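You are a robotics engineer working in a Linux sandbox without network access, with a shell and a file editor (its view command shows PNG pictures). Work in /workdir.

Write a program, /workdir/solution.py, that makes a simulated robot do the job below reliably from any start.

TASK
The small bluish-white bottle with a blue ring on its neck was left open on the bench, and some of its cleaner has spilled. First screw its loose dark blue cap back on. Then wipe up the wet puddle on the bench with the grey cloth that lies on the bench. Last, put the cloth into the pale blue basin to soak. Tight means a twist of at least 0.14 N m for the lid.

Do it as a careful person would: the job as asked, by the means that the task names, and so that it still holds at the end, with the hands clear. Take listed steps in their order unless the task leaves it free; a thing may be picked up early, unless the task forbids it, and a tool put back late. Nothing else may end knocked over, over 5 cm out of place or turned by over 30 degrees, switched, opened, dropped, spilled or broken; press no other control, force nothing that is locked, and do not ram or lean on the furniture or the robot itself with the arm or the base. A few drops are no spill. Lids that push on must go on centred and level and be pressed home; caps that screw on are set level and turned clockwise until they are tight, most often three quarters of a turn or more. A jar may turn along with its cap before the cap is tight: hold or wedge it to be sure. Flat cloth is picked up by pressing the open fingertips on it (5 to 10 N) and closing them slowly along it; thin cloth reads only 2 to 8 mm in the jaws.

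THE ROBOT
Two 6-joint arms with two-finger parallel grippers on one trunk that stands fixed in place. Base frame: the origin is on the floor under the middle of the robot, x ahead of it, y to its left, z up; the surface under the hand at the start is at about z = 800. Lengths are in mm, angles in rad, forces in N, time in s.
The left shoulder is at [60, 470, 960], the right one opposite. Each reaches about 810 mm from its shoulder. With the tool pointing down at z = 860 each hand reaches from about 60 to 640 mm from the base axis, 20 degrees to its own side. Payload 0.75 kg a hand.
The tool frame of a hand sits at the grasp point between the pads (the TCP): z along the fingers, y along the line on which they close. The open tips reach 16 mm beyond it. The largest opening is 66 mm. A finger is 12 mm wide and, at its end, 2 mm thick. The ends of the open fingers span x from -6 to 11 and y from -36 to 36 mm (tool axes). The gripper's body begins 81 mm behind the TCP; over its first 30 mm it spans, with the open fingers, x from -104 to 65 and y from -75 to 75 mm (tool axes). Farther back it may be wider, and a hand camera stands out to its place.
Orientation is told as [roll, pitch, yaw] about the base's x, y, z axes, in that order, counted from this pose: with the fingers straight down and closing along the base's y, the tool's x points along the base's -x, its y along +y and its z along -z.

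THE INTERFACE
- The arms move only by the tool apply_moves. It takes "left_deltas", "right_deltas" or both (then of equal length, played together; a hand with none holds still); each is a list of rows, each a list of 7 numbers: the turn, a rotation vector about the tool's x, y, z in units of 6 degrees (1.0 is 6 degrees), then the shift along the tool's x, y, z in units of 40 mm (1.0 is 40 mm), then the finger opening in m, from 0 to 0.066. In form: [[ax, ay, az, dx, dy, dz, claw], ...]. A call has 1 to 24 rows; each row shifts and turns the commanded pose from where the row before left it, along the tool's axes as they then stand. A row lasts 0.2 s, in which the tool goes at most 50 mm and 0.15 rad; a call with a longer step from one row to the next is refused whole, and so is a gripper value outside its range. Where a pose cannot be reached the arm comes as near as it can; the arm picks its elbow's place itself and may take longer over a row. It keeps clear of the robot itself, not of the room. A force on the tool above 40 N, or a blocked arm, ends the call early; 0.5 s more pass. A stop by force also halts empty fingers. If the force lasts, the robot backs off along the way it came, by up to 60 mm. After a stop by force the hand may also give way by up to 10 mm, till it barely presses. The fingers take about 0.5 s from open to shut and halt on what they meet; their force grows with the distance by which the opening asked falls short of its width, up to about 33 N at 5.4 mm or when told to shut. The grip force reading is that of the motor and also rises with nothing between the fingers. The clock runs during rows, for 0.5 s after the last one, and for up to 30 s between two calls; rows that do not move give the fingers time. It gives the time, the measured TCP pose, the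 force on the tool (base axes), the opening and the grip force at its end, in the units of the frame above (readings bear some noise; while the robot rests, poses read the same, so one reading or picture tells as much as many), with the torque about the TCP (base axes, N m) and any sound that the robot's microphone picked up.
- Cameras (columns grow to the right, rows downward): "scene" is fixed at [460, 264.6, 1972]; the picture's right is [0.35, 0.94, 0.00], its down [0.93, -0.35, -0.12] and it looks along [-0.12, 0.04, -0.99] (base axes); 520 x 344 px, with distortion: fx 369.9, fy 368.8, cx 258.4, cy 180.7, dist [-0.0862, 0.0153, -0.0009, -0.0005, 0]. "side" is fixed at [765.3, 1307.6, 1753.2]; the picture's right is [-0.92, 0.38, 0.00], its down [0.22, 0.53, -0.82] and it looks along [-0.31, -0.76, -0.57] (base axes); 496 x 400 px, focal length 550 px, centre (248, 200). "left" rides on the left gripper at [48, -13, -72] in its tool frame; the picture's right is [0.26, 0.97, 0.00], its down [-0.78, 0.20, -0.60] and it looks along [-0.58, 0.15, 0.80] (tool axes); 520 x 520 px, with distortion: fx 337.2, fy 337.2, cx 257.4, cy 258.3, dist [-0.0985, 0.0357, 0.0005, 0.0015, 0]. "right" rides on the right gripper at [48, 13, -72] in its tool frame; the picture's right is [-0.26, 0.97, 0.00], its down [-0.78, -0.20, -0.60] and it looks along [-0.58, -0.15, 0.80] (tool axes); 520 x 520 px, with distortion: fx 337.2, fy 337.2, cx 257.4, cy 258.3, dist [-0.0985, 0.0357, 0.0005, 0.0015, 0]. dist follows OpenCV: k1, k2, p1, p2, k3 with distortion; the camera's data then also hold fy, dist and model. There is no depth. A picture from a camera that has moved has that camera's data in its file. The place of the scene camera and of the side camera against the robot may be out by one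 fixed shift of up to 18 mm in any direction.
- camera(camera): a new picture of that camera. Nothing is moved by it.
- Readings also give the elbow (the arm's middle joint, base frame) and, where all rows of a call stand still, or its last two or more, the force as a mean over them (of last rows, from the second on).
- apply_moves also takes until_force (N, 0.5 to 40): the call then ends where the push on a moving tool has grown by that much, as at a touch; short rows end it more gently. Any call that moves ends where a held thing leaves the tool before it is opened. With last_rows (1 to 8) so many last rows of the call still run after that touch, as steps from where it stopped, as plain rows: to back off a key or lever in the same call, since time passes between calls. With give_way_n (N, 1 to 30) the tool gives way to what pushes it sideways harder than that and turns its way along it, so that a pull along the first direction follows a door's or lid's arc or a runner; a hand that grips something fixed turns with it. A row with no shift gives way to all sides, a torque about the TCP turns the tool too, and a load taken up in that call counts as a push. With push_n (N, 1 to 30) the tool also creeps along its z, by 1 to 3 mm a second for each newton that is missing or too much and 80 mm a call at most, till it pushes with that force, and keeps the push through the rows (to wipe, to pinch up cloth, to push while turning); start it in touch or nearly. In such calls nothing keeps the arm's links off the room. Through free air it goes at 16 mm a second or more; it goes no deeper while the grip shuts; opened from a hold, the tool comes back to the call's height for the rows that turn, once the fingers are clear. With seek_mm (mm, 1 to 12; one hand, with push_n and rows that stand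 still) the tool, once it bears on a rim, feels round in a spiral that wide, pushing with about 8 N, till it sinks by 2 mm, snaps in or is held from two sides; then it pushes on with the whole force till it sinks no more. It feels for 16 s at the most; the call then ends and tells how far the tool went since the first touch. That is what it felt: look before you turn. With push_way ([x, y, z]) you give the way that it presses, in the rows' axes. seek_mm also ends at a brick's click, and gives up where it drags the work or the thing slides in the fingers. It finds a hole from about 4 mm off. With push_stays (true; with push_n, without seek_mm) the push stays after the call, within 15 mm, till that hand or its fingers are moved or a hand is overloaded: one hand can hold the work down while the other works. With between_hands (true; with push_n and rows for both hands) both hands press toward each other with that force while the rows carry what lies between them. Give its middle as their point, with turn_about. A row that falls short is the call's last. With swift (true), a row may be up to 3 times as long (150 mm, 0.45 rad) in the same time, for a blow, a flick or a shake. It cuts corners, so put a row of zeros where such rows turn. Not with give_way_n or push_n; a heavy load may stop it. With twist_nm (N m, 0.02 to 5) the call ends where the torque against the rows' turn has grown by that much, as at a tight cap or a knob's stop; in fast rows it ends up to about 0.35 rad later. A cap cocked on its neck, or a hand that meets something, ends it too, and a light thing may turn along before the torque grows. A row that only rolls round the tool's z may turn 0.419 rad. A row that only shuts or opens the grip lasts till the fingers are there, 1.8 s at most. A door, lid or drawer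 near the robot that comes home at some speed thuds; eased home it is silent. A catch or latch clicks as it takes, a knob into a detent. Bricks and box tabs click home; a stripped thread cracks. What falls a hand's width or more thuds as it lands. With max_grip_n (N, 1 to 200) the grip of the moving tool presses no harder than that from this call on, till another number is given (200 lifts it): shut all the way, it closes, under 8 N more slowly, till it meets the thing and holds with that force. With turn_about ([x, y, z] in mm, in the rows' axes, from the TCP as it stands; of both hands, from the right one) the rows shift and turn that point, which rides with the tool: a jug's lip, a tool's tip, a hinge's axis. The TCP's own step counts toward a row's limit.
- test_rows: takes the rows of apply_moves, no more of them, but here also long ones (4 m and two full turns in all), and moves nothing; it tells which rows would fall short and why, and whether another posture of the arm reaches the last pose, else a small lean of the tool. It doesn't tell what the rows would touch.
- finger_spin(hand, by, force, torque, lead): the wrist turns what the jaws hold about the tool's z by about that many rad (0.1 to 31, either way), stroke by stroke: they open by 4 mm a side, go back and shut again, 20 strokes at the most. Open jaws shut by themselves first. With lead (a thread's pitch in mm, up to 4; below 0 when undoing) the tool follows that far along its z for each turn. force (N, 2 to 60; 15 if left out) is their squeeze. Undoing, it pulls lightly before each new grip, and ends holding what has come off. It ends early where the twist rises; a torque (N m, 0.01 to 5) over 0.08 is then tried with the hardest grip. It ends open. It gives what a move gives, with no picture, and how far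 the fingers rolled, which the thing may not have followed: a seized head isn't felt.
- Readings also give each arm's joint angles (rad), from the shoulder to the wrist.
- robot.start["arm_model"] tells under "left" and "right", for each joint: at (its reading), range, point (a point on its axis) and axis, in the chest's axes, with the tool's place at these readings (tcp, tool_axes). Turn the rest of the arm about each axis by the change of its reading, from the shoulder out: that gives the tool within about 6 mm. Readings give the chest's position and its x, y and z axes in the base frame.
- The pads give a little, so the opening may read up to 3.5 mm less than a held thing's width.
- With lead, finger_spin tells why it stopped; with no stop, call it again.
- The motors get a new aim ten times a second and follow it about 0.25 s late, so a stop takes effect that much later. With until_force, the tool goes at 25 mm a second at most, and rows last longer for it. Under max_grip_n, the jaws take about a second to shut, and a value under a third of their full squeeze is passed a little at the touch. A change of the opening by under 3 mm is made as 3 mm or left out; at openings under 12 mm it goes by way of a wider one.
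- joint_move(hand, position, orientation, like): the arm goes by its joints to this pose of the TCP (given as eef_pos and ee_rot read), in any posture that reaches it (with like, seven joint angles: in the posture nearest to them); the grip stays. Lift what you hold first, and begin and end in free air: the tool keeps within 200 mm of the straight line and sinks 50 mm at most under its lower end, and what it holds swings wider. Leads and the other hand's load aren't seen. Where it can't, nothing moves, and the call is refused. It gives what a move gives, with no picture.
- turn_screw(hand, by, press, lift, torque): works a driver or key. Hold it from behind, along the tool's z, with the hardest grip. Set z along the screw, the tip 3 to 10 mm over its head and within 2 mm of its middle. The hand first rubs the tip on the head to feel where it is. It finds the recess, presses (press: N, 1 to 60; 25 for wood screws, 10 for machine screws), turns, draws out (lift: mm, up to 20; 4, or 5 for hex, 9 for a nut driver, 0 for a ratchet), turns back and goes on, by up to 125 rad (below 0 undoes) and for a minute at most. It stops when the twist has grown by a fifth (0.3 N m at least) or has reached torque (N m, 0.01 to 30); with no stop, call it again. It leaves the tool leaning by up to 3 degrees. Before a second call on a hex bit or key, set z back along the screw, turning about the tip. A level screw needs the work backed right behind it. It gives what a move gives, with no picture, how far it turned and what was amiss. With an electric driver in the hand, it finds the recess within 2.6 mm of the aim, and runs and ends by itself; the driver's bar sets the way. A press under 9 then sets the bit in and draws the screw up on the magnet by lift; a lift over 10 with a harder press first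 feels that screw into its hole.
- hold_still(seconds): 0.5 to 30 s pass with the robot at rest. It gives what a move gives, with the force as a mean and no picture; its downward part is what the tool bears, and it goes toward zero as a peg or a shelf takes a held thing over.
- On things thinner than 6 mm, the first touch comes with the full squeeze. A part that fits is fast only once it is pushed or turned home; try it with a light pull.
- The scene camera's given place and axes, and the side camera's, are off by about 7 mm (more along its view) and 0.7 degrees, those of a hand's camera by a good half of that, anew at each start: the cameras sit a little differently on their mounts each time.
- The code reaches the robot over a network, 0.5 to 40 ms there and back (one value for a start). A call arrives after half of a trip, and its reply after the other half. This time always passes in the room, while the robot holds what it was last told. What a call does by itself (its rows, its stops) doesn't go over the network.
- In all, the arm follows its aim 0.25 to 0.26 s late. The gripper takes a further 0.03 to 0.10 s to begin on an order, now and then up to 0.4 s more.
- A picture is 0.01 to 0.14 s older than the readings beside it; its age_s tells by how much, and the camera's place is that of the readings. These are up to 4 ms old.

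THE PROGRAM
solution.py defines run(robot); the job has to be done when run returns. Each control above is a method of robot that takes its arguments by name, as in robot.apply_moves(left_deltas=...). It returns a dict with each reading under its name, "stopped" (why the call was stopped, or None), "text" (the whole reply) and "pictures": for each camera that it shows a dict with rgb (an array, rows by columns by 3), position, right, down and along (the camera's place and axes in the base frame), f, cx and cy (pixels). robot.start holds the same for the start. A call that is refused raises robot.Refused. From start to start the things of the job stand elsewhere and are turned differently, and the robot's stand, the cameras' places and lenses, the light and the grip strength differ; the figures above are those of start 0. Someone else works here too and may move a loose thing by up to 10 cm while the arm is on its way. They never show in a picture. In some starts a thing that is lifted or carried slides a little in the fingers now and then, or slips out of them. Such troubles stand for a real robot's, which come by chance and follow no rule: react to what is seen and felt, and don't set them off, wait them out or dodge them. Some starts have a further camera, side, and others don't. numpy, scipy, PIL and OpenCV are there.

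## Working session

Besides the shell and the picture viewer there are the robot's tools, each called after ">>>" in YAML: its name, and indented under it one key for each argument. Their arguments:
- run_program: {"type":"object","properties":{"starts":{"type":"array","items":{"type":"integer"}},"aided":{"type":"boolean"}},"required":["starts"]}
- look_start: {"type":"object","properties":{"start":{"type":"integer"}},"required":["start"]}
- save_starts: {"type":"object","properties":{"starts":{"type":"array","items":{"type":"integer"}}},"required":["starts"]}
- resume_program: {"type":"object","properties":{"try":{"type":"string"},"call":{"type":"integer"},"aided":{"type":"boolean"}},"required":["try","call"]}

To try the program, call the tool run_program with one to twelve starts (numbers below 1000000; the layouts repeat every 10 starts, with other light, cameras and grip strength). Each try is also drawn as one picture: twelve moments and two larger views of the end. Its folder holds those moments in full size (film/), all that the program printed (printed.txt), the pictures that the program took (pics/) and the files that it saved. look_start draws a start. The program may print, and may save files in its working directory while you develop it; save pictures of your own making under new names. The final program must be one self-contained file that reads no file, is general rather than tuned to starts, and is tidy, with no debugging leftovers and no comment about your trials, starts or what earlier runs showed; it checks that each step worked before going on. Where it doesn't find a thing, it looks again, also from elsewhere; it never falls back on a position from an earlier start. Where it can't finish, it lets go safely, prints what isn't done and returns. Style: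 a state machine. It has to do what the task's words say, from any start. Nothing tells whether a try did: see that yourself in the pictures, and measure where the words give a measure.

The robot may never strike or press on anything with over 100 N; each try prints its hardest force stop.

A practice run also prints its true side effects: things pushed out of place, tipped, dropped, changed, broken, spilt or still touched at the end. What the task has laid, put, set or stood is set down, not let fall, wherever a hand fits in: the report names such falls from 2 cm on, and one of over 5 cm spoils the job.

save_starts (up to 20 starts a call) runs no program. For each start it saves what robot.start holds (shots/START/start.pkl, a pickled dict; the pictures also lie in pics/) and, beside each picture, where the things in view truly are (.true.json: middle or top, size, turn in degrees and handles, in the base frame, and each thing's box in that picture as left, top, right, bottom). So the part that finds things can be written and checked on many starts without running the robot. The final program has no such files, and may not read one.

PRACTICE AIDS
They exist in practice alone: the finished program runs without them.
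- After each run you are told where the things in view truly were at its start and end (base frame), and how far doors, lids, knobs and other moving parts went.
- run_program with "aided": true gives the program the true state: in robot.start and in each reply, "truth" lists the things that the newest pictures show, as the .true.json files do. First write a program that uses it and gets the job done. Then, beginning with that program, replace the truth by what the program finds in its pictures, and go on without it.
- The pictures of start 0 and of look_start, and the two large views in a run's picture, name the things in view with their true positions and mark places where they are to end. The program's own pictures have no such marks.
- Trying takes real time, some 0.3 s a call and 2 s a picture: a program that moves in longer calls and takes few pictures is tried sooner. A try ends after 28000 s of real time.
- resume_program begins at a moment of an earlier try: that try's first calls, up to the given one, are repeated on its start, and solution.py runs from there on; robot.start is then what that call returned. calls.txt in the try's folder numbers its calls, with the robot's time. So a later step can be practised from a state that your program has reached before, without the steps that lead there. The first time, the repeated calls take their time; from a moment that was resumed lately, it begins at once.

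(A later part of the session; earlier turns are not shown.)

>>> run_program:
  starts: [1,2,4,5,6,7,8,9]
  aided: true

```text
start 1: the program ran to its end; ended at 305 s after 203 calls; force stops 0; side effects: none; picture: runs/016_start1/film.png
truly, at the start (base frame, mm): tile wash bottle middle [297.0, 35.0, 891.0], turned -106.0 degrees; square grey cloth middle [519.0, -93.0, 818.0], its own corners [[547.0, -20.0, 803.0], [478.0, -101.0, 803.0], [532.0, -242.0, 803.0], [433.0, -72.0, 804.0]], 33% lying open; pale blue basin middle [479.0, 462.0, 866.0], turned -11.0 degrees; lid middle [310.0, 120.0, 814.0], turned -90.0 degrees
truly, at the end (base frame, mm): tile wash bottle middle [282.0, 19.0, 891.0], turned -109.0 degrees; square grey cloth middle [471.0, 444.0, 828.0], its own corners [[385.0, 438.0, 807.0], [465.0, 404.0, 828.0], [450.0, 398.0, 807.0], [409.0, 413.0, 813.0]], 22% lying open; pale blue basin middle [479.0, 462.0, 866.0], turned -11.0 degrees
truly, parts that move: spray bottle trigger turns from 0 (shut) to 20 (open) degrees: -0 at the start, -0 to -0 on the way, -0 at the end
ist 0.403 j6 -2.39 z 979.1 
  turned 4.7379999999999995
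  true ([297.0, 43.0, 891.0], 0, -109.0) ([297.0, 43.0, 972.0], 0, -50.0) ([519.0, -93.0, 818.0], None, None)
== release_bottle t=224.7 call=161
== slide_bottle t=224.7 call=161 [298.2   6.1 800. ]
  true ([282.0, 19.0, 892.0], 0, -109.0) ([282.0, 19.0, 973.0], 0, -51.0) ([519.0, -93.0, 818.0], None, None)
  seen ('bottle', array([301.2,   8.1])) ('cap', array([345.2, 158.5])) ('cloth', array([517.4, -98.6])) ('puddle', array([435. ,  93.8])) ('basin', array([474.1, 448.9])) [array([  6.8, -10.4,   0. ]), array([-14.5,   0.8,   0. ]), array([-12.4,  -0.7,   0. ]), array([-12.1,   0.6,   0. ]), array([ 6.2, -1.9,  0. ])]
  true ([282.0, 19.0, 891.0], 0, -109.0) None ([519.0, -93.0, 818.0], None, None)
== survey t=234.8 call=168
  seen ('bottle', array([282.9,   9.3])) ('cap', array([345.2, 158.5])) ('cloth', array([517.5, -99.2])) ('puddle', array([435. ,  93.8])) ('basin', array([474.2, 448.2])) [array([  6.8, -10.4,   0. ]), array([-14.5,   0.8,   0. ]), array([-12.4,  -0.7,   0. ]), array([-12.1,   0.6,   0. ]), array([ 6.2, -1.9,  0. ])]
== pick_cloth t=234.8 call=169
  [179] cloth [489.4 -66.  873.3] 18.1
  true ([282.0, 19.0, 891.0], 0, -109.0) ([282.0, 19.0, 972.0], 0, -51.0) ([504.0, -79.0, 848.0], None, None)
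== wipe t=254.3 call=179
  [180] apply_moves: ['left hand out of reach, approached as far as the arm can: row 6 (row 6: the arm is stretched; short by 9.0 mm and 0.035 rad)']
  [181] apply_moves: ['left hand out of reach, approached as far as the arm can: row 1 (row 1: the arm is stretched; short by 9.0 mm and 0.087 rad)']
  [182] apply_moves: ['left hand out of reach, approached as far as the arm can: row 1 (row 1: the arm is stretched; short by 9.0 mm and 0.07 rad)']
  [183] apply_moves: ['left hand out of reach, approached as far as the arm can: row 1 (row 1: the arm is stretched; short by 7.0 mm and 0.07 rad)']
  [183] cloth [ 470.5   42.9 1011.9] 18.1
  [185] cloth [472.2  58.9 834.9] 18.1
  [190] cloth [ 406.7  121.3 1021.5] 18.1
  true ([282.0, 19.0, 891.0], 0, -109.0) ([282.0, 19.0, 972.0], 0, -51.0) ([405.0, 121.0, 988.0], None, None)
== inspect t=286.2 call=190
  [192] cloth [ 470.1  449.6 1178.6] 17.0
  left 0 None False
  true ([282.0, 19.0, 891.0], 0, -109.0) None ([471.0, 442.0, 1141.0], None, None)
== soak t=290.5 call=193
  [195] cloth [476.  449.2 864.8] 17.0
  area 9981.25
  true ([282.0, 19.0, 891.0], 0, -109.0) None ([471.0, 444.0, 828.0], None, None)
The job is done.

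start 2: the program ran to its end; ended at 114 s after 79 calls; force stops 0; side effects: none; picture: runs/016_start2/film.png
truly, at the start (base frame, mm): tile wash bottle middle [300.0, 9.0, 891.0], turned -25.0 degrees; square grey cloth middle [519.0, -93.0, 818.0], its own corners [[547.0, -20.0, 803.0], [478.0, -101.0, 803.0], [532.0, -243.0, 803.0], [433.0, -72.0, 804.0]], 33% lying open; pale blue basin middle [441.0, 473.0, 866.0], turned -114.0 degrees; lid middle [310.0, 120.0, 814.0], turned -90.0 degrees
truly, at the end (base frame, mm): tile wash bottle middle [283.0, -1.0, 891.0], turned -25.0 degrees; square grey cloth middle [519.0, -93.0, 818.0], its own corners [[547.0, -20.0, 803.0], [478.0, -101.0, 803.0], [532.0, -243.0, 803.0], [433.0, -72.0, 804.0]], 33% lying open; pale blue basin middle [441.0, 473.0, 866.0], turned -114.0 degrees

  [30] find_cap (array([322.7, 115.6, 806.4]), array([-3.2, -0.3]), {'body': 0.95, 'all': 0.95})
  [33] find_cap None
  true ([300.0, 11.0, 892.0], 0, -25.0) ([310.0, 120.0, 814.0], 0, -90.0) ([519.0, -93.0, 818.0], None, None)
pick_cap: the cap is not where it was seen
== recover t=44.6 call=33
  true ([300.0, 11.0, 892.0], 0, -25.0) ([310.0, 120.0, 814.0], 0, -90.0) ([519.0, -93.0, 818.0], None, None)
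== survey t=52.2 call=38
  seen ('bottle', array([291.5,   9.8])) ('cap', array([298.4, 116.3])) ('cloth', array([502.4, -89.5])) ('puddle', array([410.7,  89.5])) ('basin', array([437. , 463.3])) [array([-1. ,  7.3,  0. ])]
== pick_cap t=52.2 call=39
  [41] find_cap (array([325.3, 112.7, 800.9]), array([-8.5,  8.8]), {'body': 0.97, 'all': 0.97})
  [44] find_cap None
  true ([300.0, 11.0, 892.0], 0, -25.0) ([310.0, 120.0, 814.0], 0, -90.0) ([519.0, -93.0, 818.0], None, None)
pick_cap: the cap is not where it was seen
== recover t=61.4 call=44
  true ([300.0, 11.0, 891.0], 0, -25.0) ([310.0, 120.0, 814.0], 0, -90.0) ([519.0, -93.0, 818.0], None, None)
== survey t=69.0 call=49
  seen ('bottle', array([291.5,   9.8])) ('cap', array([298.2, 116.3])) ('cloth', array([501.6, -88.4])) ('puddle', array([410.7,  89.5])) ('basin', array([437. , 467.2])) [array([-1. ,  7.3,  0. ])]
== pick_cap t=69.0 call=50
  [52] find_cap (array([326.2, 114.2, 802.6]), array([-12.3,   2.2]), {'body': 0.97, 'all': 0.97})
  [55] find_cap None
  true ([300.0, 11.0, 892.0], 0, -25.0) ([310.0, 120.0, 814.0], 0, -90.0) ([519.0, -93.0, 818.0], None, None)
pick_cap: the cap is not where it was seen
== recover t=78.2 call=55
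  true ([300.0, 11.0, 892.0], 0, -25.0) ([310.0, 120.0, 814.0], 0, -90.0) ([519.0, -93.0, 818.0], None, None)
== survey t=85.8 call=60
  seen ('bottle', array([291.5,   9.8])) ('cap', array([298.4, 116.3])) ('cloth', array([502.4, -89.4])) ('puddle', array([410.7,  89.5])) ('basin', array([436.9, 467.3])) [array([-1. ,  7.3,  0. ])]
== pick_cap t=85.8 call=61
  [63] find_cap (array([326. , 113.5, 802. ]), array([-10.6,   4.9]), {'body': 0.96, 'all': 0.96})
  [66] find_cap None
  true ([300.0, 11.0, 892.0], 0, -25.0) ([310.0, 120.0, 814.0], 0, -90.0) ([519.0, -93.0, 818.0], None, None)
pick_cap: the cap is not where it was seen
== slide_bottle t=102.5 call=71 [273.5  -2.2 800. ]
  true ([283.0, -1.0, 892.0], 0, -25.0) ([310.0, 120.0, 814.0], 0, -90.0) ([519.0, -93.0, 818.0], None, None)
Not done: screwing the cap on, wiping up the puddle, putting the cloth in the basin.

start 4: the program ran to its end; ended at 334 s after 225 calls; force stops 0; side effects: bench rag is still touched; picture: runs/016_start4/film.png
truly, at the start (base frame, mm): tile wash bottle middle [289.0, 17.0, 891.0], turned 124.0 degrees; square grey cloth middle [569.0, -93.0, 818.0], its own corners [[597.0, -20.0, 803.0], [528.0, -101.0, 803.0], [582.0, -242.0, 803.0], [483.0, -72.0, 804.0]], 33% lying open; pale blue basin middle [424.0, 459.0, 866.0], turned -99.0 degrees; lid middle [360.0, 120.0, 814.0], turned -90.0 degrees
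truly, at the end (base frame, mm): tile wash bottle middle [289.0, 17.0, 891.0], turned 122.0 degrees; square grey cloth middle [478.0, 99.0, 950.0], its own corners [[479.0, 124.0, 817.0], [428.0, 58.0, 978.0], [466.0, 79.0, 913.0], [396.0, 113.0, 984.0]], 14% lying open; pale blue basin middle [424.0, 459.0, 866.0], turned -99.0 degrees; lid middle [289.0, 17.0, 972.0], turned 80.0 degrees; green bench drawer middle [454.0, 150.0, 669.0], slid to 0.0 (shut 0.0, open 330.0); spray bottle trigger middle [907.0, -46.0, 1025.0], turned to -0.0 degrees (shut 0.0, open 20.0)
truly, parts that move: yellow bench drawer slides from 0 (shut) to 330 (open) mm: 0 at the start, 0 to 0 on the way, 0 at the end; green bench drawer slides from 0 (shut) to 330 (open) mm: 0 at the start, 0 to 0 on the way, 0 at the end; spray bottle trigger turns from 0 (shut) to 20 (open) degrees: -0 at the start, -0 to -0 on the way, -0 at the end
', array([359.8, 111.7])) ('cloth', array([464.1, 105. ])) ('puddle', array([477.9, 105.7])) ('basin', array([414.6, 463.5])) [array([-17.7,   5.8,   0. ]), array([ -6.4, -13.6,   0. ]), array([-20.2,   3.3,   0. ])]
== pick_cloth t=298.4 call=203
  [214] cloth [464.8 104.6 899.7] 18.0
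  true ([289.0, 17.0, 891.0], 0, 122.0) ([289.0, 17.0, 972.0], 0, 80.0) ([471.0, 105.0, 869.0], None, None)
== wipe t=317.2 call=214
  [215] apply_moves: ['left hand out of reach, approached as far as the arm can: row 23 (row 23: joint 6 at its end (1 is at the shoulder); short by 3.0 mm and 0.14 rad)']
  [216] apply_moves: ['left hand out of reach, approached as far as the arm can: row 1 (row 1: joint 6 at its end (1 is at the shoulder); short by 3.0 mm and 0.14 rad)']
  [217] apply_moves: ['left hand out of reach, approached as far as the arm can: row 1 (row 1: joint 6 at its end (1 is at the shoulder); short by 2.0 mm and 0.14 rad)']
  [218] apply_moves: ['left hand out of reach, approached as far as the arm can: row 4 (row 4: the arm is stretched; short by 3.0 mm and 0.07 rad)']
  [219] apply_moves: ['left hand out of reach, approached as far as the arm can: row 2 (row 2: the arm is stretched; short by 3.0 mm and 0.07 rad)']
  [220] apply_moves: ['left hand out of reach, approached as far as the arm can: row 3 (row 3: joint 6 at its end (1 is at the shoulder); short by 1.0 mm and 0.122 rad)']
  true ([289.0, 17.0, 891.0], 0, 122.0) ([289.0, 17.0, 972.0], 0, 80.0) ([481.0, 97.0, 925.0], None, None)
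wipe: the left hand does not reach its goal
== lay_down t=328.9 call=220
  [221] apply_moves: ['left hand out of reach, approached as far as the arm can: row 1 (row 1: joint 6 at its end (1 is at the shoulder); short by 18.0 mm and 0.0 rad)']
  [222] apply_moves: ['left hand out of reach, approached as far as the arm can: row 1 (row 1: joint 6 at its end (1 is at the shoulder); short by 27.0 mm and 0.017 rad)']
  [223] apply_moves: ['left hand out of reach, approached as far as the arm can: row 1 (row 1: joint 6 at its end (1 is at the shoulder); short by 26.0 mm and 0.017 rad)']
  [224] apply_moves: ['left hand out of reach, approached as far as the arm can: row 1 (row 1: joint 6 at its end (1 is at the shoulder); short by 25.0 mm and 0.017 rad)']
  true ([289.0, 17.0, 891.0], 0, 122.0) ([289.0, 17.0, 972.0], 0, 80.0) ([478.0, 99.0, 950.0], None, None)
clearing the left hand: the left hand does not reach its goal
Not done: wiping up the puddle, putting the cloth in the basin.

start 5: the program ran to its end; ended at 136 s after 106 calls; force stops 0; side effects: none; picture: runs/016_start5/film.png
truly, at the start (base frame, mm): tile wash bottle middle [314.0, 76.0, 891.0], turned 118.0 degrees; square grey cloth middle [519.0, -43.0, 818.0], its own corners [[547.0, 30.0, 803.0], [478.0, -51.0, 803.0], [532.0, -192.0, 803.0], [433.0, -22.0, 804.0]], 33% lying open; pale blue basin middle [511.0, 402.0, 866.0], turned -91.0 degrees; lid middle [310.0, 170.0, 814.0], turned -90.0 degrees
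truly, at the end (base frame, mm): tile wash bottle middle [295.0, 61.0, 891.0], turned 113.0 degrees; square grey cloth middle [519.0, -43.0, 818.0], its own corners [[547.0, 30.0, 803.0], [478.0, -51.0, 803.0], [532.0, -192.0, 803.0], [433.0, -22.0, 804.0]], 33% lying open; pale blue basin middle [511.0, 402.0, 866.0], turned -91.0 degrees
814.0], 0, 6.0) ([519.0, -43.0, 818.0], None, None)
== survey t=101.6 call=82
  seen ('bottle', array([315.6,  73.8])) ('cap', array([439.8,  78.8])) ('cloth', array([518.9, -37. ])) ('puddle', array([424. , 151.4])) ('basin', array([511.6, 404.2])) [array([ 0.6, -3.7,  0. ]), array([0.5, 4.6, 0. ])]
== pick_cap t=101.6 call=83
  [84] apply_moves: ['left hand out of reach, approached as far as the arm can: row 16 (row 16: the arm is stretched; short by 28.0 mm and 0.035 rad)']
  [85] apply_moves: ['left hand out of reach, approached as far as the arm can: row 1 (row 1: the arm is stretched; short by 14.0 mm and 0.017 rad)']
  [86] apply_moves: ['left hand out of reach, approached as far as the arm can: row 1 (row 1: the arm is stretched; short by 27.0 mm and 0.035 rad)']
  [87] apply_moves: ['left hand out of reach, approached as far as the arm can: row 1 (row 1: the arm is stretched; short by 28.0 mm and 0.035 rad)']
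  true ([315.0, 78.0, 891.0], 0, 118.0) ([436.0, 75.0, 814.0], 0, 6.0) ([519.0, -43.0, 818.0], None, None)
pick_cap: the left hand does not reach its goal
== recover t=107.7 call=87
  true ([315.0, 78.0, 891.0], 0, 118.0) ([436.0, 75.0, 814.0], 0, 6.0) ([519.0, -43.0, 818.0], None, None)
== survey t=111.9 call=90
  seen ('bottle', array([315.6,  73.8])) ('cap', array([439.8,  78.6])) ('cloth', array([518.9, -37.8])) ('puddle', array([424. , 151.4])) ('basin', array([511.6, 404.2])) [array([ 0.6, -3.7,  0. ]), array([0.5, 4.6, 0. ])]
== pick_cap t=111.9 call=91
  [92] apply_moves: ['left hand out of reach, approached as far as the arm can: row 16 (row 16: the arm is stretched; short by 29.0 mm and 0.052 rad)']
  [93] apply_moves: ['left hand out of reach, approached as far as the arm can: row 1 (row 1: the arm is stretched; short by 15.0 mm and 0.017 rad)']
  [94] apply_moves: ['left hand out of reach, approached as far as the arm can: row 1 (row 1: the arm is stretched; short by 28.0 mm and 0.035 rad)']
  [95] apply_moves: ['left hand out of reach, approached as far as the arm can: row 1 (row 1: the arm is stretched; short by 28.0 mm and 0.035 rad)']
  true ([315.0, 78.0, 891.0], 0, 118.0) ([436.0, 75.0, 814.0], 0, 6.0) ([519.0, -43.0, 818.0], None, None)
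pick_cap: the left hand does not reach its goal
== slide_bottle t=122.4 call=98 [295.2  59.3 800. ]
  true ([296.0, 62.0, 892.0], 0, 118.0) ([436.0, 75.0, 814.0], 0, 6.0) ([519.0, -43.0, 818.0], None, None)
Not done: screwing the cap on, wiping up the puddle, putting the cloth in the basin.

start 6: the program ran to its end; ended at 157 s after 102 calls; force stops 0; side effects: none; picture: runs/016_start6/film.png
truly, at the start (base frame, mm): tile wash bottle middle [266.0, 71.0, 891.0], turned 10.0 degrees; square grey cloth middle [519.0, -43.0, 818.0], its own corners [[547.0, 30.0, 803.0], [478.0, -51.0, 803.0], [532.0, -192.0, 803.0], [433.0, -22.0, 804.0]], 33% lying open; pale blue basin middle [575.0, 470.0, 866.0], turned -5.0 degrees; lid middle [310.0, 170.0, 814.0], turned -90.0 degrees
truly, at the end (base frame, mm): tile wash bottle middle [260.0, 69.0, 891.0], turned -3.0 degrees; square grey cloth middle [575.0, 469.0, 829.0], its own corners [[495.0, 476.0, 807.0], [572.0, 439.0, 817.0], [570.0, 390.0, 807.0], [500.0, 449.0, 817.0]], 22% lying open; pale blue basin middle [575.0, 470.0, 866.0], turned -5.0 degrees; lid middle [260.0, 69.0, 972.0], turned 66.0 degrees
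truly, parts that move: spray bottle trigger turns from 0 (shut) to 20 (open) degrees: -0 at the start, -0 to -0 on the way, -0 at the end; blue bench drawer slides from 0 (shut) to 330 (open) mm: 0 at the start, 0 to 0 on the way, 0 at the end
 14.3] [ 1.9 -0.4] 26.3
  true ([262.0, 74.0, 892.0], 1, 11.0) ([263.0, 75.0, 976.0], 1, -11.0) ([519.0, -43.0, 818.0], None, None)
== tighten t=53.5 call=49
  [51] twist 0.092 j6 1.49 z 980.6 
  [52] twist 0.117 j6 -0.90 z 978.9 
  [53] apply_moves: ['stopped in row 17 (left hand): the torque grew by the amount asked; the commanded pose is now the measured one']
  [53] twist -0.213 j6 -2.46 z 977.8 stopped in row 17 (left hand): the torque grew by the amount
  [54] twist 0.337 j6 -2.49 z 977.8 
  [55] twist 0.332 j6 -2.56 z 977.9 
  [56] twist 0.360 j6 -2.62 z 977.7 
  [57] twist 0.481 j6 -2.69 z 977.8 
  turned 4.976000000000001
  true ([261.0, 71.0, 892.0], 1, -3.0) ([261.0, 73.0, 973.0], 1, 66.0) ([519.0, -43.0, 818.0], None, None)
== release_bottle t=77.3 call=63
== slide_bottle t=77.3 call=63 [239.9  80.2 800. ]
  true ([261.0, 71.0, 892.0], 1, -3.0) ([261.0, 73.0, 973.0], 1, 66.0) ([519.0, -43.0, 818.0], None, None)
  seen ('bottle', array([239.9,  80.2])) ('cap', array([318.1, 177.7])) ('cloth', array([507.6, -36.4])) ('puddle', array([402.7, 149.5])) ('basin', array([567.3, 478.7])) [array([-5.1, 15.2,  0. ]), array([27.4,  8.5,  0. ]), array([-0.1, 12.7,  0. ])]
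  true ([260.0, 69.0, 891.0], 0, -3.0) ([260.0, 69.0, 972.0], 0, 66.0) ([519.0, -43.0, 818.0], None, None)
== survey t=86.4 call=69
  seen ('bottle', array([239.9,  80.2])) ('cap', array([318.1, 177.7])) ('cloth', array([496.4, -35.2])) ('puddle', array([402.7, 149.5])) ('basin', array([556.1, 479.5])) [array([-5.1, 15.2,  0. ]), array([27.4,  8.5,  0. ]), array([-0.1, 12.7,  0. ])]
== pick_cloth t=86.4 call=70
  [78] apply_moves: ['stopped in row 8 (left hand): the held thing left the tool; the commanded pose is now the measured one']
  [79] cloth [487.6 -17.3 868.7] 12.1
  true ([260.0, 69.0, 891.0], 0, -3.0) ([260.0, 69.0, 972.0], 0, 66.0) ([501.0, -39.0, 846.0], None, None)
== wipe t=107.7 call=79
  [80] cloth [ 436.1  118.1 1013.6] 11.9
  [83] cloth [439.8 120.  835.4] 11.8
  [89] cloth [ 378.3  170.4 1045.4] 11.8
  true ([260.0, 69.0, 891.0], 0, -3.0) ([260.0, 69.0, 972.0], 0, 66.0) ([382.0, 151.0, 1007.0], None, None)
== inspect t=138.0 call=89
  [91] cloth [ 554.2  478.3 1166.8] 10.7
  left 0 None False
  true ([260.0, 69.0, 891.0], 0, -3.0) None ([578.0, 470.0, 1131.0], None, None)
== soak t=142.6 call=92
  [94] cloth [554.4 477.6 862.8] 10.6
  area 10275.0
  true ([260.0, 69.0, 891.0], 0, -3.0) ([260.0, 69.0, 972.0], 0, 66.0) ([575.0, 469.0, 829.0], None, None)
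The job is done.

start 7: the program ran to its end; ended at 168 s after 106 calls; force stops 0; side effects: none; picture: runs/016_start7/film.png
truly, at the start (base frame, mm): tile wash bottle middle [381.0, -53.0, 891.0], turned -21.0 degrees; square grey cloth middle [519.0, -93.0, 818.0], its own corners [[547.0, -20.0, 803.0], [478.0, -101.0, 803.0], [532.0, -243.0, 803.0], [433.0, -72.0, 804.0]], 33% lying open; pale blue basin middle [426.0, 436.0, 866.0], turned -175.0 degrees; lid middle [310.0, 120.0, 814.0], turned -90.0 degrees
truly, at the end (base frame, mm): tile wash bottle middle [380.0, -55.0, 891.0], turned -20.0 degrees; square grey cloth middle [465.0, 418.0, 831.0], its own corners [[346.0, 415.0, 807.0], [481.0, 378.0, 806.0], [486.0, 397.0, 806.0], [409.0, 380.0, 807.0]], 27% lying open; pale blue basin middle [426.0, 436.0, 866.0], turned -175.0 degrees
truly, parts that move: spray bottle trigger turns from 0 (shut) to 20 (open) degrees: -0 at the start, -0 to -0 on the way, -0 at the end
([380.0, -55.0, 972.0], 0, 111.0) ([519.0, -93.0, 818.0], None, None)
  seen ('bottle', array([394. , -70.6])) ('cap', array([306.4, 124.1])) ('cloth', array([522.6, -96.9])) ('puddle', array([417.1,  92.2])) ('basin', array([438.9, 433.9])) [array([19.7, -3.2,  0. ]), array([ 3.1, 12.9,  0. ]), array([19. , -5.6,  0. ])]
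  true ([380.0, -55.0, 891.0], 0, -20.0) None ([519.0, -93.0, 818.0], None, None)
== survey t=92.0 call=70
  seen ('bottle', array([394. , -68.2])) ('cap', array([306.4, 124.1])) ('cloth', array([ 529.9, -104.8])) ('puddle', array([417.1,  92.2])) ('basin', array([446.5, 425.8])) [array([19.7, -3.2,  0. ]), array([ 3.1, 12.9,  0. ]), array([19. , -5.6,  0. ])]
== pick_cloth t=92.0 call=71
  [79] apply_moves: ['stopped in row 8 (left hand): the held thing left the tool; the commanded pose is now the measured one']
  [80] cloth [511.2 -29.  858.9] 12.7
  true ([380.0, -55.0, 891.0], 0, -20.0) ([380.0, -55.0, 972.0], 0, 111.0) ([509.0, -76.0, 835.0], None, None)
== wipe t=109.4 call=80
  [82] apply_moves: ['left hand out of reach, approached as far as the arm can: row 4 (row 4: the arm is stretched; short by 13.0 mm and 0.122 rad)']
  [83] apply_moves: ['left hand out of reach, approached as far as the arm can: row 5 (row 5: the arm is stretched; short by 2.0 mm and 0.14 rad)']
  [84] apply_moves: ['left hand out of reach, approached as far as the arm can: row 19 (row 19: joint 6 at its end (1 is at the shoulder); short by 2.0 mm and 0.157 rad)']
  [85] apply_moves: ['left hand out of reach, approached as far as the arm can: row 10 (row 10: the arm is stretched; short by 1.0 mm and 0.14 rad)']
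  [86] apply_moves: ['left hand out of reach, approached as far as the arm can: row 2 (row 2: the arm is stretched; short by 1.0 mm and 0.14 rad)']
  [86] cloth [ 459.4   42.2 1029. ] 10.1
  [88] cloth [452.5  55.8 833.3] 8.8
  [93] cloth [ 388.2  119.4 1024.7] 8.7
  true ([380.0, -55.0, 891.0], 0, -20.0) ([380.0, -55.0, 972.0], 0, 111.0) ([396.0, 98.0, 971.0], None, None)
== inspect t=149.8 call=93
  [95] cloth [ 437.3  429.3 1180.8] 8.6
solution.py:381: RuntimeWarning: overflow encountered in multiply
  return CELL * cv2.distanceTransform(mask.astype(np.uint8), cv2.DIST_L2, 5)
  left 0 None False
  true ([380.0, -55.0, 891.0], 0, -20.0) None ([454.0, 421.0, 1129.0], None, None)
== soak t=153.9 call=96
  [98] cloth [449.3 427.  867.1] 8.6
  area 14012.5
  true ([380.0, -55.0, 891.0], 0, -20.0) None ([465.0, 418.0, 831.0], None, None)
The job is done.

start 8: the program ran to its end; ended at 151 s after 102 calls; force stops 0; side effects: none; picture: runs/016_start8/film.png
truly, at the start (base frame, mm): tile wash bottle middle [322.0, -5.0, 891.0], turned -12.0 degrees; square grey cloth middle [519.0, -93.0, 818.0], its own corners [[547.0, -20.0, 803.0], [478.0, -101.0, 803.0], [532.0, -242.0, 803.0], [433.0, -72.0, 804.0]], 33% lying open; pale blue basin middle [406.0, 482.0, 866.0], turned 8.0 degrees; lid middle [310.0, 120.0, 814.0], turned -90.0 degrees
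truly, at the end (base frame, mm): tile wash bottle middle [305.0, -26.0, 891.0], turned -20.0 degrees; square grey cloth middle [410.0, 471.0, 826.0], its own corners [[321.0, 462.0, 807.0], [412.0, 435.0, 824.0], [390.0, 400.0, 807.0], [349.0, 429.0, 817.0]], 27% lying open; pale blue basin middle [406.0, 482.0, 866.0], turned 8.0 degrees
truly, parts that move: spray bottle trigger turns from 0 (shut) to 20 (open) degrees: -0 at the start, -0 to -0 on the way, -0 at the end; blue bench drawer slides from 0 (shut) to 330 (open) mm: 0 at the start, 0 to 0 on the way, 0 at the end
[1.2, 1.4]), {'body': 0.88, 'all': 0.88})
     in hand [-0.2  0.1  8.5] [ 1.6 -0.3] 26.2
  true ([296.0, 37.0, 892.0], 1, -13.0) ([296.0, 38.0, 976.0], 1, 14.0) ([519.0, -93.0, 818.0], None, None)
== tighten t=51.5 call=49
  [51] twist 0.059 j6 1.50 z 986.1 
  [52] twist 0.107 j6 -0.90 z 984.2 
  [53] apply_moves: ['stopped in row 17 (left hand): the torque grew by the amount asked; the commanded pose is now the measured one']
  [53] twist -0.331 j6 -2.46 z 982.6 stopped in row 17 (left hand): the torque grew by the amount
  [54] twist 0.300 j6 -2.48 z 982.9 
  [55] twist 0.328 j6 -2.55 z 982.9 
  [56] twist 0.524 j6 -2.61 z 983.0 
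  turned 4.898
  true ([295.0, 33.0, 892.0], 1, -22.0) ([295.0, 34.0, 973.0], 1, 94.0) ([519.0, -93.0, 818.0], None, None)
== release_bottle t=74.9 call=62
== slide_bottle t=74.9 call=62 [316.3 -32.5 800. ]
  true ([306.0, -26.0, 892.0], 0, -22.0) ([306.0, -26.0, 973.0], 0, 95.0) ([519.0, -93.0, 818.0], None, None)
  seen ('bottle', array([315.6, -32.1])) ('cap', array([305.9, 117.3])) ('cloth', array([518.2, -99.3])) ('puddle', array([416.3,  80.3])) ('basin', array([401.8, 470.8])) [array([15.4,  6.2,  0. ]), array([ 1.8, 15.8,  0. ]), array([13.1, 12.9,  0. ])]
  true ([305.0, -26.0, 891.0], 0, -20.0) None ([519.0, -93.0, 818.0], None, None)
== survey t=86.3 call=70
  seen ('bottle', array([315.6, -32.1])) ('cap', array([305.9, 117.3])) ('cloth', array([522.3, -97.6])) ('puddle', array([416.3,  80.3])) ('basin', array([406.3, 472.7])) [array([15.4,  6.2,  0. ]), array([ 1.8, 15.8,  0. ]), array([13.1, 12.9,  0. ])]
== pick_cloth t=86.3 call=71
  [81] cloth [492.4 -54.3 879.3] 16.8
  true ([305.0, -26.0, 891.0], 0, -20.0) ([305.0, -26.0, 972.0], 0, 97.0) ([501.0, -79.0, 851.0], None, None)
== wipe t=105.0 call=81
  [82] apply_moves: ['left hand out of reach, approached as far as the arm can: row 6 (row 6: the arm is stretched; short by 27.0 mm and 0.105 rad)']
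  [82] cloth [ 450.2   36.8 1015.5] 16.3
  [84] cloth [449.   45.6 835.7] 16.3
  [89] cloth [ 393.1  102.9 1027.2] 16.3
  true ([305.0, -26.0, 891.0], 0, -20.0) ([305.0, -26.0, 972.0], 0, 97.0) ([393.0, 93.0, 989.0], None, None)
== inspect t=132.1 call=89
  [91] cloth [ 403.6  472.  1170.3] 15.4
  left 0 None False
  true ([305.0, -26.0, 891.0], 0, -20.0) None ([408.0, 464.0, 1132.0], None, None)
== soak t=136.6 call=92
  [94] cloth [406.2 474.6 865.4] 15.4
  area 13468.75
  true ([305.0, -26.0, 891.0], 0, -20.0) None ([410.0, 471.0, 826.0], None, None)
The job is done.

start 9: the program ran to its end; ended at 157 s after 105 calls; force stops 0; side effects: none; picture: runs/016_start9/film.png
truly, at the start (base frame, mm): tile wash bottle middle [328.0, 17.0, 891.0], turned 3.0 degrees; square grey cloth middle [569.0, -43.0, 818.0], its own corners [[597.0, 30.0, 803.0], [528.0, -51.0, 803.0], [582.0, -192.0, 803.0], [483.0, -22.0, 804.0]], 33% lying open; pale blue basin middle [464.0, 461.0, 866.0], turned 179.0 degrees; lid middle [360.0, 170.0, 814.0], turned -90.0 degrees
truly, at the end (base frame, mm): tile wash bottle middle [328.0, 17.0, 891.0], turned 3.0 degrees; square grey cloth middle [469.0, 458.0, 829.0], its own corners [[382.0, 446.0, 807.0], [466.0, 427.0, 826.0], [464.0, 385.0, 807.0], [403.0, 422.0, 823.0]], 24% lying open; pale blue basin middle [464.0, 461.0, 866.0], turned 179.0 degrees
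truly, parts that move: yellow bench drawer slides from 0 (shut) to 330 (open) mm: 0 at the start, 0 to 0 on the way, 0 at the end; green bench drawer slides from 0 (shut) to 330 (open) mm: 0 at the start, 0 to 0 on the way, 0 at the end; spray bottle trigger turns from 0 (shut) to 20 (open) degrees: -0 at the start, -0 to -0 on the way, -0 at the end
 (left hand): the torque grew by the amount
  [57] twist 0.503 j6 2.45 z 980.3 
  turned 5.061000000000001
  true ([313.0, 34.0, 892.0], 0, 1.0) ([313.0, 34.0, 973.0], 0, 79.0) ([569.0, -43.0, 818.0], None, None)
== release_bottle t=80.2 call=63
== slide_bottle t=80.2 call=63 [331.9  15.8 800. ]
  true ([328.0, 18.0, 892.0], 0, 2.0) ([328.0, 18.0, 973.0], 0, 80.0) ([569.0, -43.0, 818.0], None, None)
  seen ('bottle', array([332.1,  15.4])) ('cap', array([355.9, 170.7])) ('cloth', array([567.2, -43.9])) ('puddle', array([474.8, 157.9])) ('basin', array([462. , 459.2])) [array([ 1.9, -4.2,  0. ]), array([-6.9, -6.1,  0. ]), array([-0.4, -7.1,  0. ])]
  true ([328.0, 17.0, 891.0], 0, 3.0) None ([569.0, -43.0, 818.0], None, None)
== survey t=91.2 call=71
  seen ('bottle', array([332.1,  16.4])) ('cap', array([355.9, 170.7])) ('cloth', array([569.2, -44.8])) ('puddle', array([474.8, 157.9])) ('basin', array([464.2, 458.3])) [array([ 1.9, -4.2,  0. ]), array([-6.9, -6.1,  0. ]), array([-0.4, -7.1,  0. ])]
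== pick_cloth t=91.2 call=72
  [80] apply_moves: ['stopped in row 7 (left hand): the held thing left the tool; the commanded pose is now the measured one']
  [81] cloth [540.4 -10.  864.3] 13.1
  true ([328.0, 17.0, 891.0], 0, 3.0) ([328.0, 17.0, 972.0], 0, 81.0) ([553.0, -34.0, 838.0], None, None)
== wipe t=108.2 call=81
  [82] apply_moves: ['left hand out of reach, approached as far as the arm can: row 6 (row 6: the arm is stretched; short by 5.0 mm and 0.017 rad)']
  [83] apply_moves: ['left hand out of reach, approached as far as the arm can: row 1 (row 1: the arm is stretched; short by 9.0 mm and 0.07 rad)']
  [84] apply_moves: ['left hand out of reach, approached as far as the arm can: row 1 (row 1: the arm is stretched; short by 8.0 mm and 0.07 rad)']
  [85] apply_moves: ['left hand out of reach, approached as far as the arm can: row 1 (row 1: the arm is stretched; short by 8.0 mm and 0.07 rad)']
  [85] cloth [ 513.1  111.4 1011.9] 12.6
  [87] cloth [516.5 127.5 839.8] 12.6
  [92] cloth [ 442.1  182.  1023.2] 12.4
  true ([328.0, 17.0, 891.0], 0, 3.0) ([328.0, 17.0, 972.0], 0, 81.0) ([446.0, 174.0, 981.0], None, None)
== inspect t=138.6 call=92
  [94] cloth [ 456.1  459.8 1180.7] 12.1
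  left 0 None False
  true ([328.0, 17.0, 891.0], 0, 3.0) None ([462.0, 455.0, 1137.0], None, None)
== soak t=142.5 call=95
  [97] cloth [465.9 459.  869.8] 12.1
  area 11643.75
  true ([328.0, 17.0, 891.0], 0, 3.0) None ([469.0, 458.0, 829.0], None, None)
The job is done.
```

```bash
cd /workdir && cut -c1-230 runs/016_start1/printed.txt | head -150
```

```text
== prepare t=0.0 call=0
== survey t=2.3 call=4
  seen ('bottle', array([312.5,  30. ])) ('cap', array([323.3, 111.5])) ('cloth', array([529.8, -98.7])) ('puddle', array([435. ,  93.8])) ('basin', array([486.3, 449. ])) []
== hold_bottle t=2.3 call=5
  [8] find_bottle (array([325.8,  16. , 955.1]), array([0.8, 0.7]), {'ring': 0.99, 'body': 0.94, 'all': 0.95})
  [11] find_bottle (array([322.8,  17.9, 955.6]), array([0.6, 0.1]), {'ring': 0.99, 'body': 0.95, 'all': 0.96})
  [14] find_bottle (array([320.3,  19.6, 956.1]), array([ 0.9, -0. ]), {'ring': 0.96, 'body': 0.93, 'all': 0.94})
  true ([299.0, 34.0, 892.0], 0, -107.0) ([310.0, 120.0, 814.0], 0, -90.0) ([519.0, -93.0, 818.0], None, None)
== pick_cap t=16.7 call=17
  [19] find_cap (array([323.7, 111. , 808. ]), array([-5.1,  3. ]), {'body': 0.99, 'all': 0.99})
  [23] find_cap (array([315.3, 110.1, 808.3]), array([-4.8,  8.3]), {'body': 0.98, 'all': 0.98})
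  [26] find_cap (array([308.8, 112.3, 813.5]), array([-2.8,  1.1]), {'body': 0.96, 'all': 0.96})
  [34] find_cap (array([308.4, 113.1, 812.6]), array([-2.6,  0.1]), {'body': 0.89, 'all': 0.89})
     in hand [-0.6  0.3  8.6] [-0.5 -0.3] 26.6
  true ([299.0, 35.0, 892.0], 0, -107.0) ([308.0, 121.0, 1039.0], 1, -91.0) ([519.0, -93.0, 818.0], None, None)
== seat_cap t=36.9 call=36
== slide_bottle t=36.9 call=36 [315.  35. 800.]
  true ([296.0, 47.0, 892.0], 0, -107.0) ([308.0, 121.0, 1041.0], 1, -91.0) ([519.0, -93.0, 818.0], None, None)
  [41] find_cap (array([ 315.7,   45.5, 1047.2]), array([-2.7, -1.5]), {'body': 0.93, 'all': 0.93})
     in hand [0.2 0.  7.6] [ 2.5 -1.1] 26.6
  [41] find_bottle (array([300.5,  35.4, 951.2]), array([-3.1,  1. ]), {'ring': 0.99, 'body': 0.86, 'mouth': 0.94, 'all': 0.9})
  [44] find_cap (array([ 298.6,   44.3, 1023.7]), array([-3.1, -1.7]), {'body': 0.9, 'all': 0.9})
     in hand [0.1 0.1 7.7] [ 2.4 -1. ] 26.3
  [49] find_cap (array([ 294.8,   40. , 1011.9]), array([-3., -1.]), {'body': 0.91, 'all': 0.91})
     in hand [0.1 0.2 7.7] [ 2.3 -0.9] 26.3
  [54] find_cap (array([295.3,  39.9, 996.5]), array([-2.6, -2.1]), {'body': 0.92, 'all': 0.92})
     in hand [0.2 0.1 7.6] [ 2.5 -1.1] 26.3
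  [58] apply_moves: ['the left tool went since the first touch: [5.4, -0.6, -1.6]']
  true ([295.0, 47.0, 892.0], 2, -107.0) ([305.0, 48.0, 997.0], 1, 17.0) ([519.0, -93.0, 818.0], None, None)
seat_cap: the cap does not go onto the neck
== recover t=75.5 call=58
== lay_down t=75.5 call=58
  true ([295.0, 47.0, 892.0], 1, -107.0) ([341.0, 149.0, 814.0], 0, -103.0) ([519.0, -93.0, 818.0], None, None)
  true ([295.0, 47.0, 892.0], 1, -107.0) ([341.0, 149.0, 814.0], 0, -103.0) ([519.0, -93.0, 818.0], None, None)
== survey t=94.4 call=69
  seen ('bottle', array([315.4,  31.4])) ('cap', array([350.2, 136.3])) ('cloth', array([ 525.8, -103.5])) ('puddle', array([435. ,  93.8])) ('basin', array([482.6, 444.1])) [array([  6.8, -10.4,   0. ]), array([-14.5,   0.8,   0.
== pick_cap t=94.4 call=70
  [72] find_cap (array([354.2, 142.4, 807.5]), array([ 1.6, -3.7]), {'body': 0.99, 'all': 0.99})
  [75] find_cap (array([346.8, 140.4, 810.7]), array([-4. ,  0.5]), {'body': 0.93, 'all': 0.93})
  [77] find_cap (array([341.7, 140.4, 812.5]), array([-3.3,  0.3]), {'body': 0.98, 'all': 0.98})
  [81] find_cap (array([340.9, 140.2, 813.6]), array([-2.3, -1.6]), {'body': 0.91, 'all': 0.91})
     in hand [0.1 0.1 5. ] [ 1.8 -0.7] 26.3
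  true ([295.0, 47.0, 892.0], 1, -107.0) ([340.0, 151.0, 1041.0], 1, -106.0) ([519.0, -93.0, 818.0], None, None)
== seat_cap t=109.8 call=83
  [87] find_cap (array([ 313.5,   45.6, 1045.4]), array([-3.3, -1.2]), {'body': 0.88, 'all': 0.88})
     in hand [-0.   0.1  5.1] [ 1.5 -0.5] 26.3
  [87] find_bottle (array([299.8,  33.8, 951.6]), array([-2.9,  0.8]), {'ring': 0.99, 'body': 0.84, 'mouth': 0.95, 'all': 0.89})
  [90] find_cap (array([ 297.2,   42.8, 1022. ]), array([-2.4, -1.2]), {'body': 0.9, 'all': 0.9})
     in hand [0.1 0.1 5. ] [ 1.8 -0.6] 26.3
  [94] find_cap (array([ 294.1,   36.6, 1012.2]), array([-3.7, -0.8]), {'body': 0.91, 'all': 0.91})
     in hand [-0.   0.1  5.1] [ 1.5 -0.5] 26.3
  [97] find_cap (array([294.2,  36.7, 996.6]), array([-2.5, -0.3]), {'body': 0.88, 'all': 0.88})
     in hand [-0.1  0.2  5.2] [ 1.3 -0.3] 26.3
  [101] apply_moves: ['the left tool went since the first touch: [5.2, -1.5, -2.4]']
  true ([296.0, 45.0, 892.0], 2, -107.0) ([303.0, 45.0, 997.0], 2, -135.0) ([519.0, -93.0, 818.0], None, None)
seat_cap: the cap does not go onto the neck
== recover t=142.6 call=101
== lay_down t=142.6 call=101
  true ([295.0, 46.0, 892.0], 1, -107.0) ([344.0, 166.0, 814.0], 0, 106.0) ([519.0, -93.0, 818.0], None, None)
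  true ([295.0, 46.0, 892.0], 1, -107.0) ([344.0, 166.0, 814.0], 0, 106.0) ([519.0, -93.0, 818.0], None, None)
== survey t=162.2 call=113
  seen ('bottle', array([315.4,  31.4])) ('cap', array([345. , 157.3])) ('cloth', array([517.5, -99.6])) ('puddle', array([435. ,  93.8])) ('basin', array([474.1, 448.2])) [array([  6.8, -10.4,   0. ]), array([-14.5,   0.8,   0. ]
== pick_cap t=162.2 call=114
  [116] find_cap (array([359.5, 160.7, 808.8]), array([-4.1, -0.1]), {'body': 0.97, 'all': 0.97})
  [120] find_cap (array([350.1, 158.3, 810.3]), array([-3.1,  0.1]), {'body': 0.97, 'all': 0.97})
  [122] find_cap (array([345.2, 158.5, 812.1]), array([-3.2,  0.2]), {'body': 0.97, 'all': 0.97})
  [127] find_cap (array([344.7, 160.2, 812.6]), array([-2.3, -0.2]), {'body': 0.87, 'all': 0.87})
     in hand [0.9 0.3 6.6] [-0.9  0.2] 26.3
  true ([295.0, 46.0, 892.0], 1, -107.0) ([345.0, 168.0, 1039.0], 1, 105.0) ([519.0, -93.0, 818.0], None, None)
== seat_cap t=178.8 call=129
  [133] find_cap (array([ 314.6,   45.5, 1041.5]), array([-3., -2.]), {'body': 0.89, 'all': 0.89})
     in hand [1.3 0.1 8.6] [ 1.7 -0.6] 26.3
  [133] find_bottle (array([300.2,  32.4, 951.6]), array([-3.1,  0.8]), {'ring': 0.99, 'body': 0.86, 'mouth': 0.96, 'all': 0.91})
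  [136] find_cap (array([ 298.8,   41.5, 1021.6]), array([-2.8, -0.5]), {'body': 0.89, 'all': 0.89})
     in hand [1.3 0.1 8.8] [ 1.3 -0.4] 26.3
  [141] find_cap (array([ 294.6,   34.9, 1004.7]), array([-2.7, -2. ]), {'body': 0.92, 'all': 0.92})
     in hand [1.4 0.1 8.6] [ 1.7 -0.9] 26.3
  [146] find_cap (array([293.8,  36.7, 996. ]), array([-2.4, -1.2]), {'body': 0.92, 'all': 0.92})
     in hand [1.4 0.1 8.6] [ 1.8 -0.8] 26.3
  [150] apply_moves: ['the left tool went since the first touch: [-0.1, -1.5, -21.3]', 'stopped in row 8 (left hand): it sank and bears again, or is held from two sides; the commanded pose is now the measured one']
  true ([295.0, 45.0, 892.0], 0, -106.0) ([295.0, 45.0, 976.0], 0, -138.0) ([519.0, -93.0, 818.0], None, None)
== tighten t=203.0 call=150
  [152] twist 0.100 j6 1.56 z 982.2 
  [153] twist 0.115 j6 -0.84 z 980.2 
  [154] apply_moves: ['stopped in row 16 (left hand): the torque grew by the amount asked; the commanded pose is now the measured one']
  [154] twist -0.277 j6 -2.37 z 979.1 stopped in row 16 (left hand): the torque grew by the amount
  [155] twist 0.403 j6 -2.39 z 979.1 
  turned 4.7379999999999995
  true ([297.0, 43.0, 891.0], 0, -109.0) ([297.0, 43.0, 972.0], 0, -50.0) ([519.0, -93.0, 818.0], None, None)
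== release_bottle t=224.7 call=161
== slide_bottle t=224.7 call=161 [298.2   6.1 800. ]
  true ([282.0, 19.0, 892.0], 0, -109.0) ([282.0, 19.0, 973.0], 0, -51.0) ([519.0, -93.0, 818.0], None, None)
  seen ('bottle', array([301.2,   8.1])) ('cap', array([345.2, 158.5])) ('cloth', array([517.4, -98.6])) ('puddle', array([435. ,  93.8])) ('basin', array([474.1, 448.9])) [array([  6.8, -10.4,   0. ]), array([-14.5,   0.8,   0. ]
  true ([282.0, 19.0, 891.0], 0, -109.0) None ([519.0, -93.0, 818.0], None, None)
== survey t=234.8 call=168
  seen ('bottle', array([282.9,   9.3])) ('cap', array([345.2, 158.5])) ('cloth', array([517.5, -99.2])) ('puddle', array([435. ,  93.8])) ('basin', array([474.2, 448.2])) [array([  6.8, -10.4,   0. ]), array([-14.5,   0.8,   0. ]
== pick_cloth t=234.8 call=169
  [179] cloth [489.4 -66.  873.3] 18.1
  true ([282.0, 19.0, 891.0], 0, -109.0) ([282.0, 19.0, 972.0], 0, -51.0) ([504.0, -79.0, 848.0], None, None)
== wipe t=254.3 call=179
  [180] apply_moves: ['left hand out of reach, approached as far as the arm can: row 6 (row 6: the arm is stretched; short by 9.0 mm and 0.035 rad)']
  [181] apply_moves: ['left hand out of reach, approached as far as the arm can: row 1 (row 1: the arm is stretched; short by 9.0 mm and 0.087 rad)']
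  [182] apply_moves: ['left hand out of reach, approached as far as the arm can: row 1 (row 1: the arm is stretched; short by 9.0 mm and 0.07 rad)']
  [183] apply_moves: ['left hand out of reach, approached as far as the arm can: row 1 (row 1: the arm is stretched; short by 7.0 mm and 0.07 rad)']
  [183] cloth [ 470.5   42.9 1011.9] 18.1
  [185] cloth [472.2  58.9 834.9] 18.1
  [190] cloth [ 406.7  121.3 1021.5] 18.1
  true ([282.0, 19.0, 891.0], 0, -109.0) ([282.0, 19.0, 972.0], 0, -51.0) ([405.0, 121.0, 988.0], None, None)
== inspect t=286.2 call=190
  [192] cloth [ 470.1  449.6 1178.6] 17.0
  left 0 None False
  true ([282.0, 19.0, 891.0], 0, -109.0) None ([471.0, 442.0, 1141.0], None, None)
== soak t=290.5 call=193
  [195] cloth [476.  449.2 864.8] 17.0
  area 9981.25
  true ([282.0, 19.0, 891.0], 0, -109.0) None ([471.0, 444.0, 828.0], None, None)
The job is done.
```

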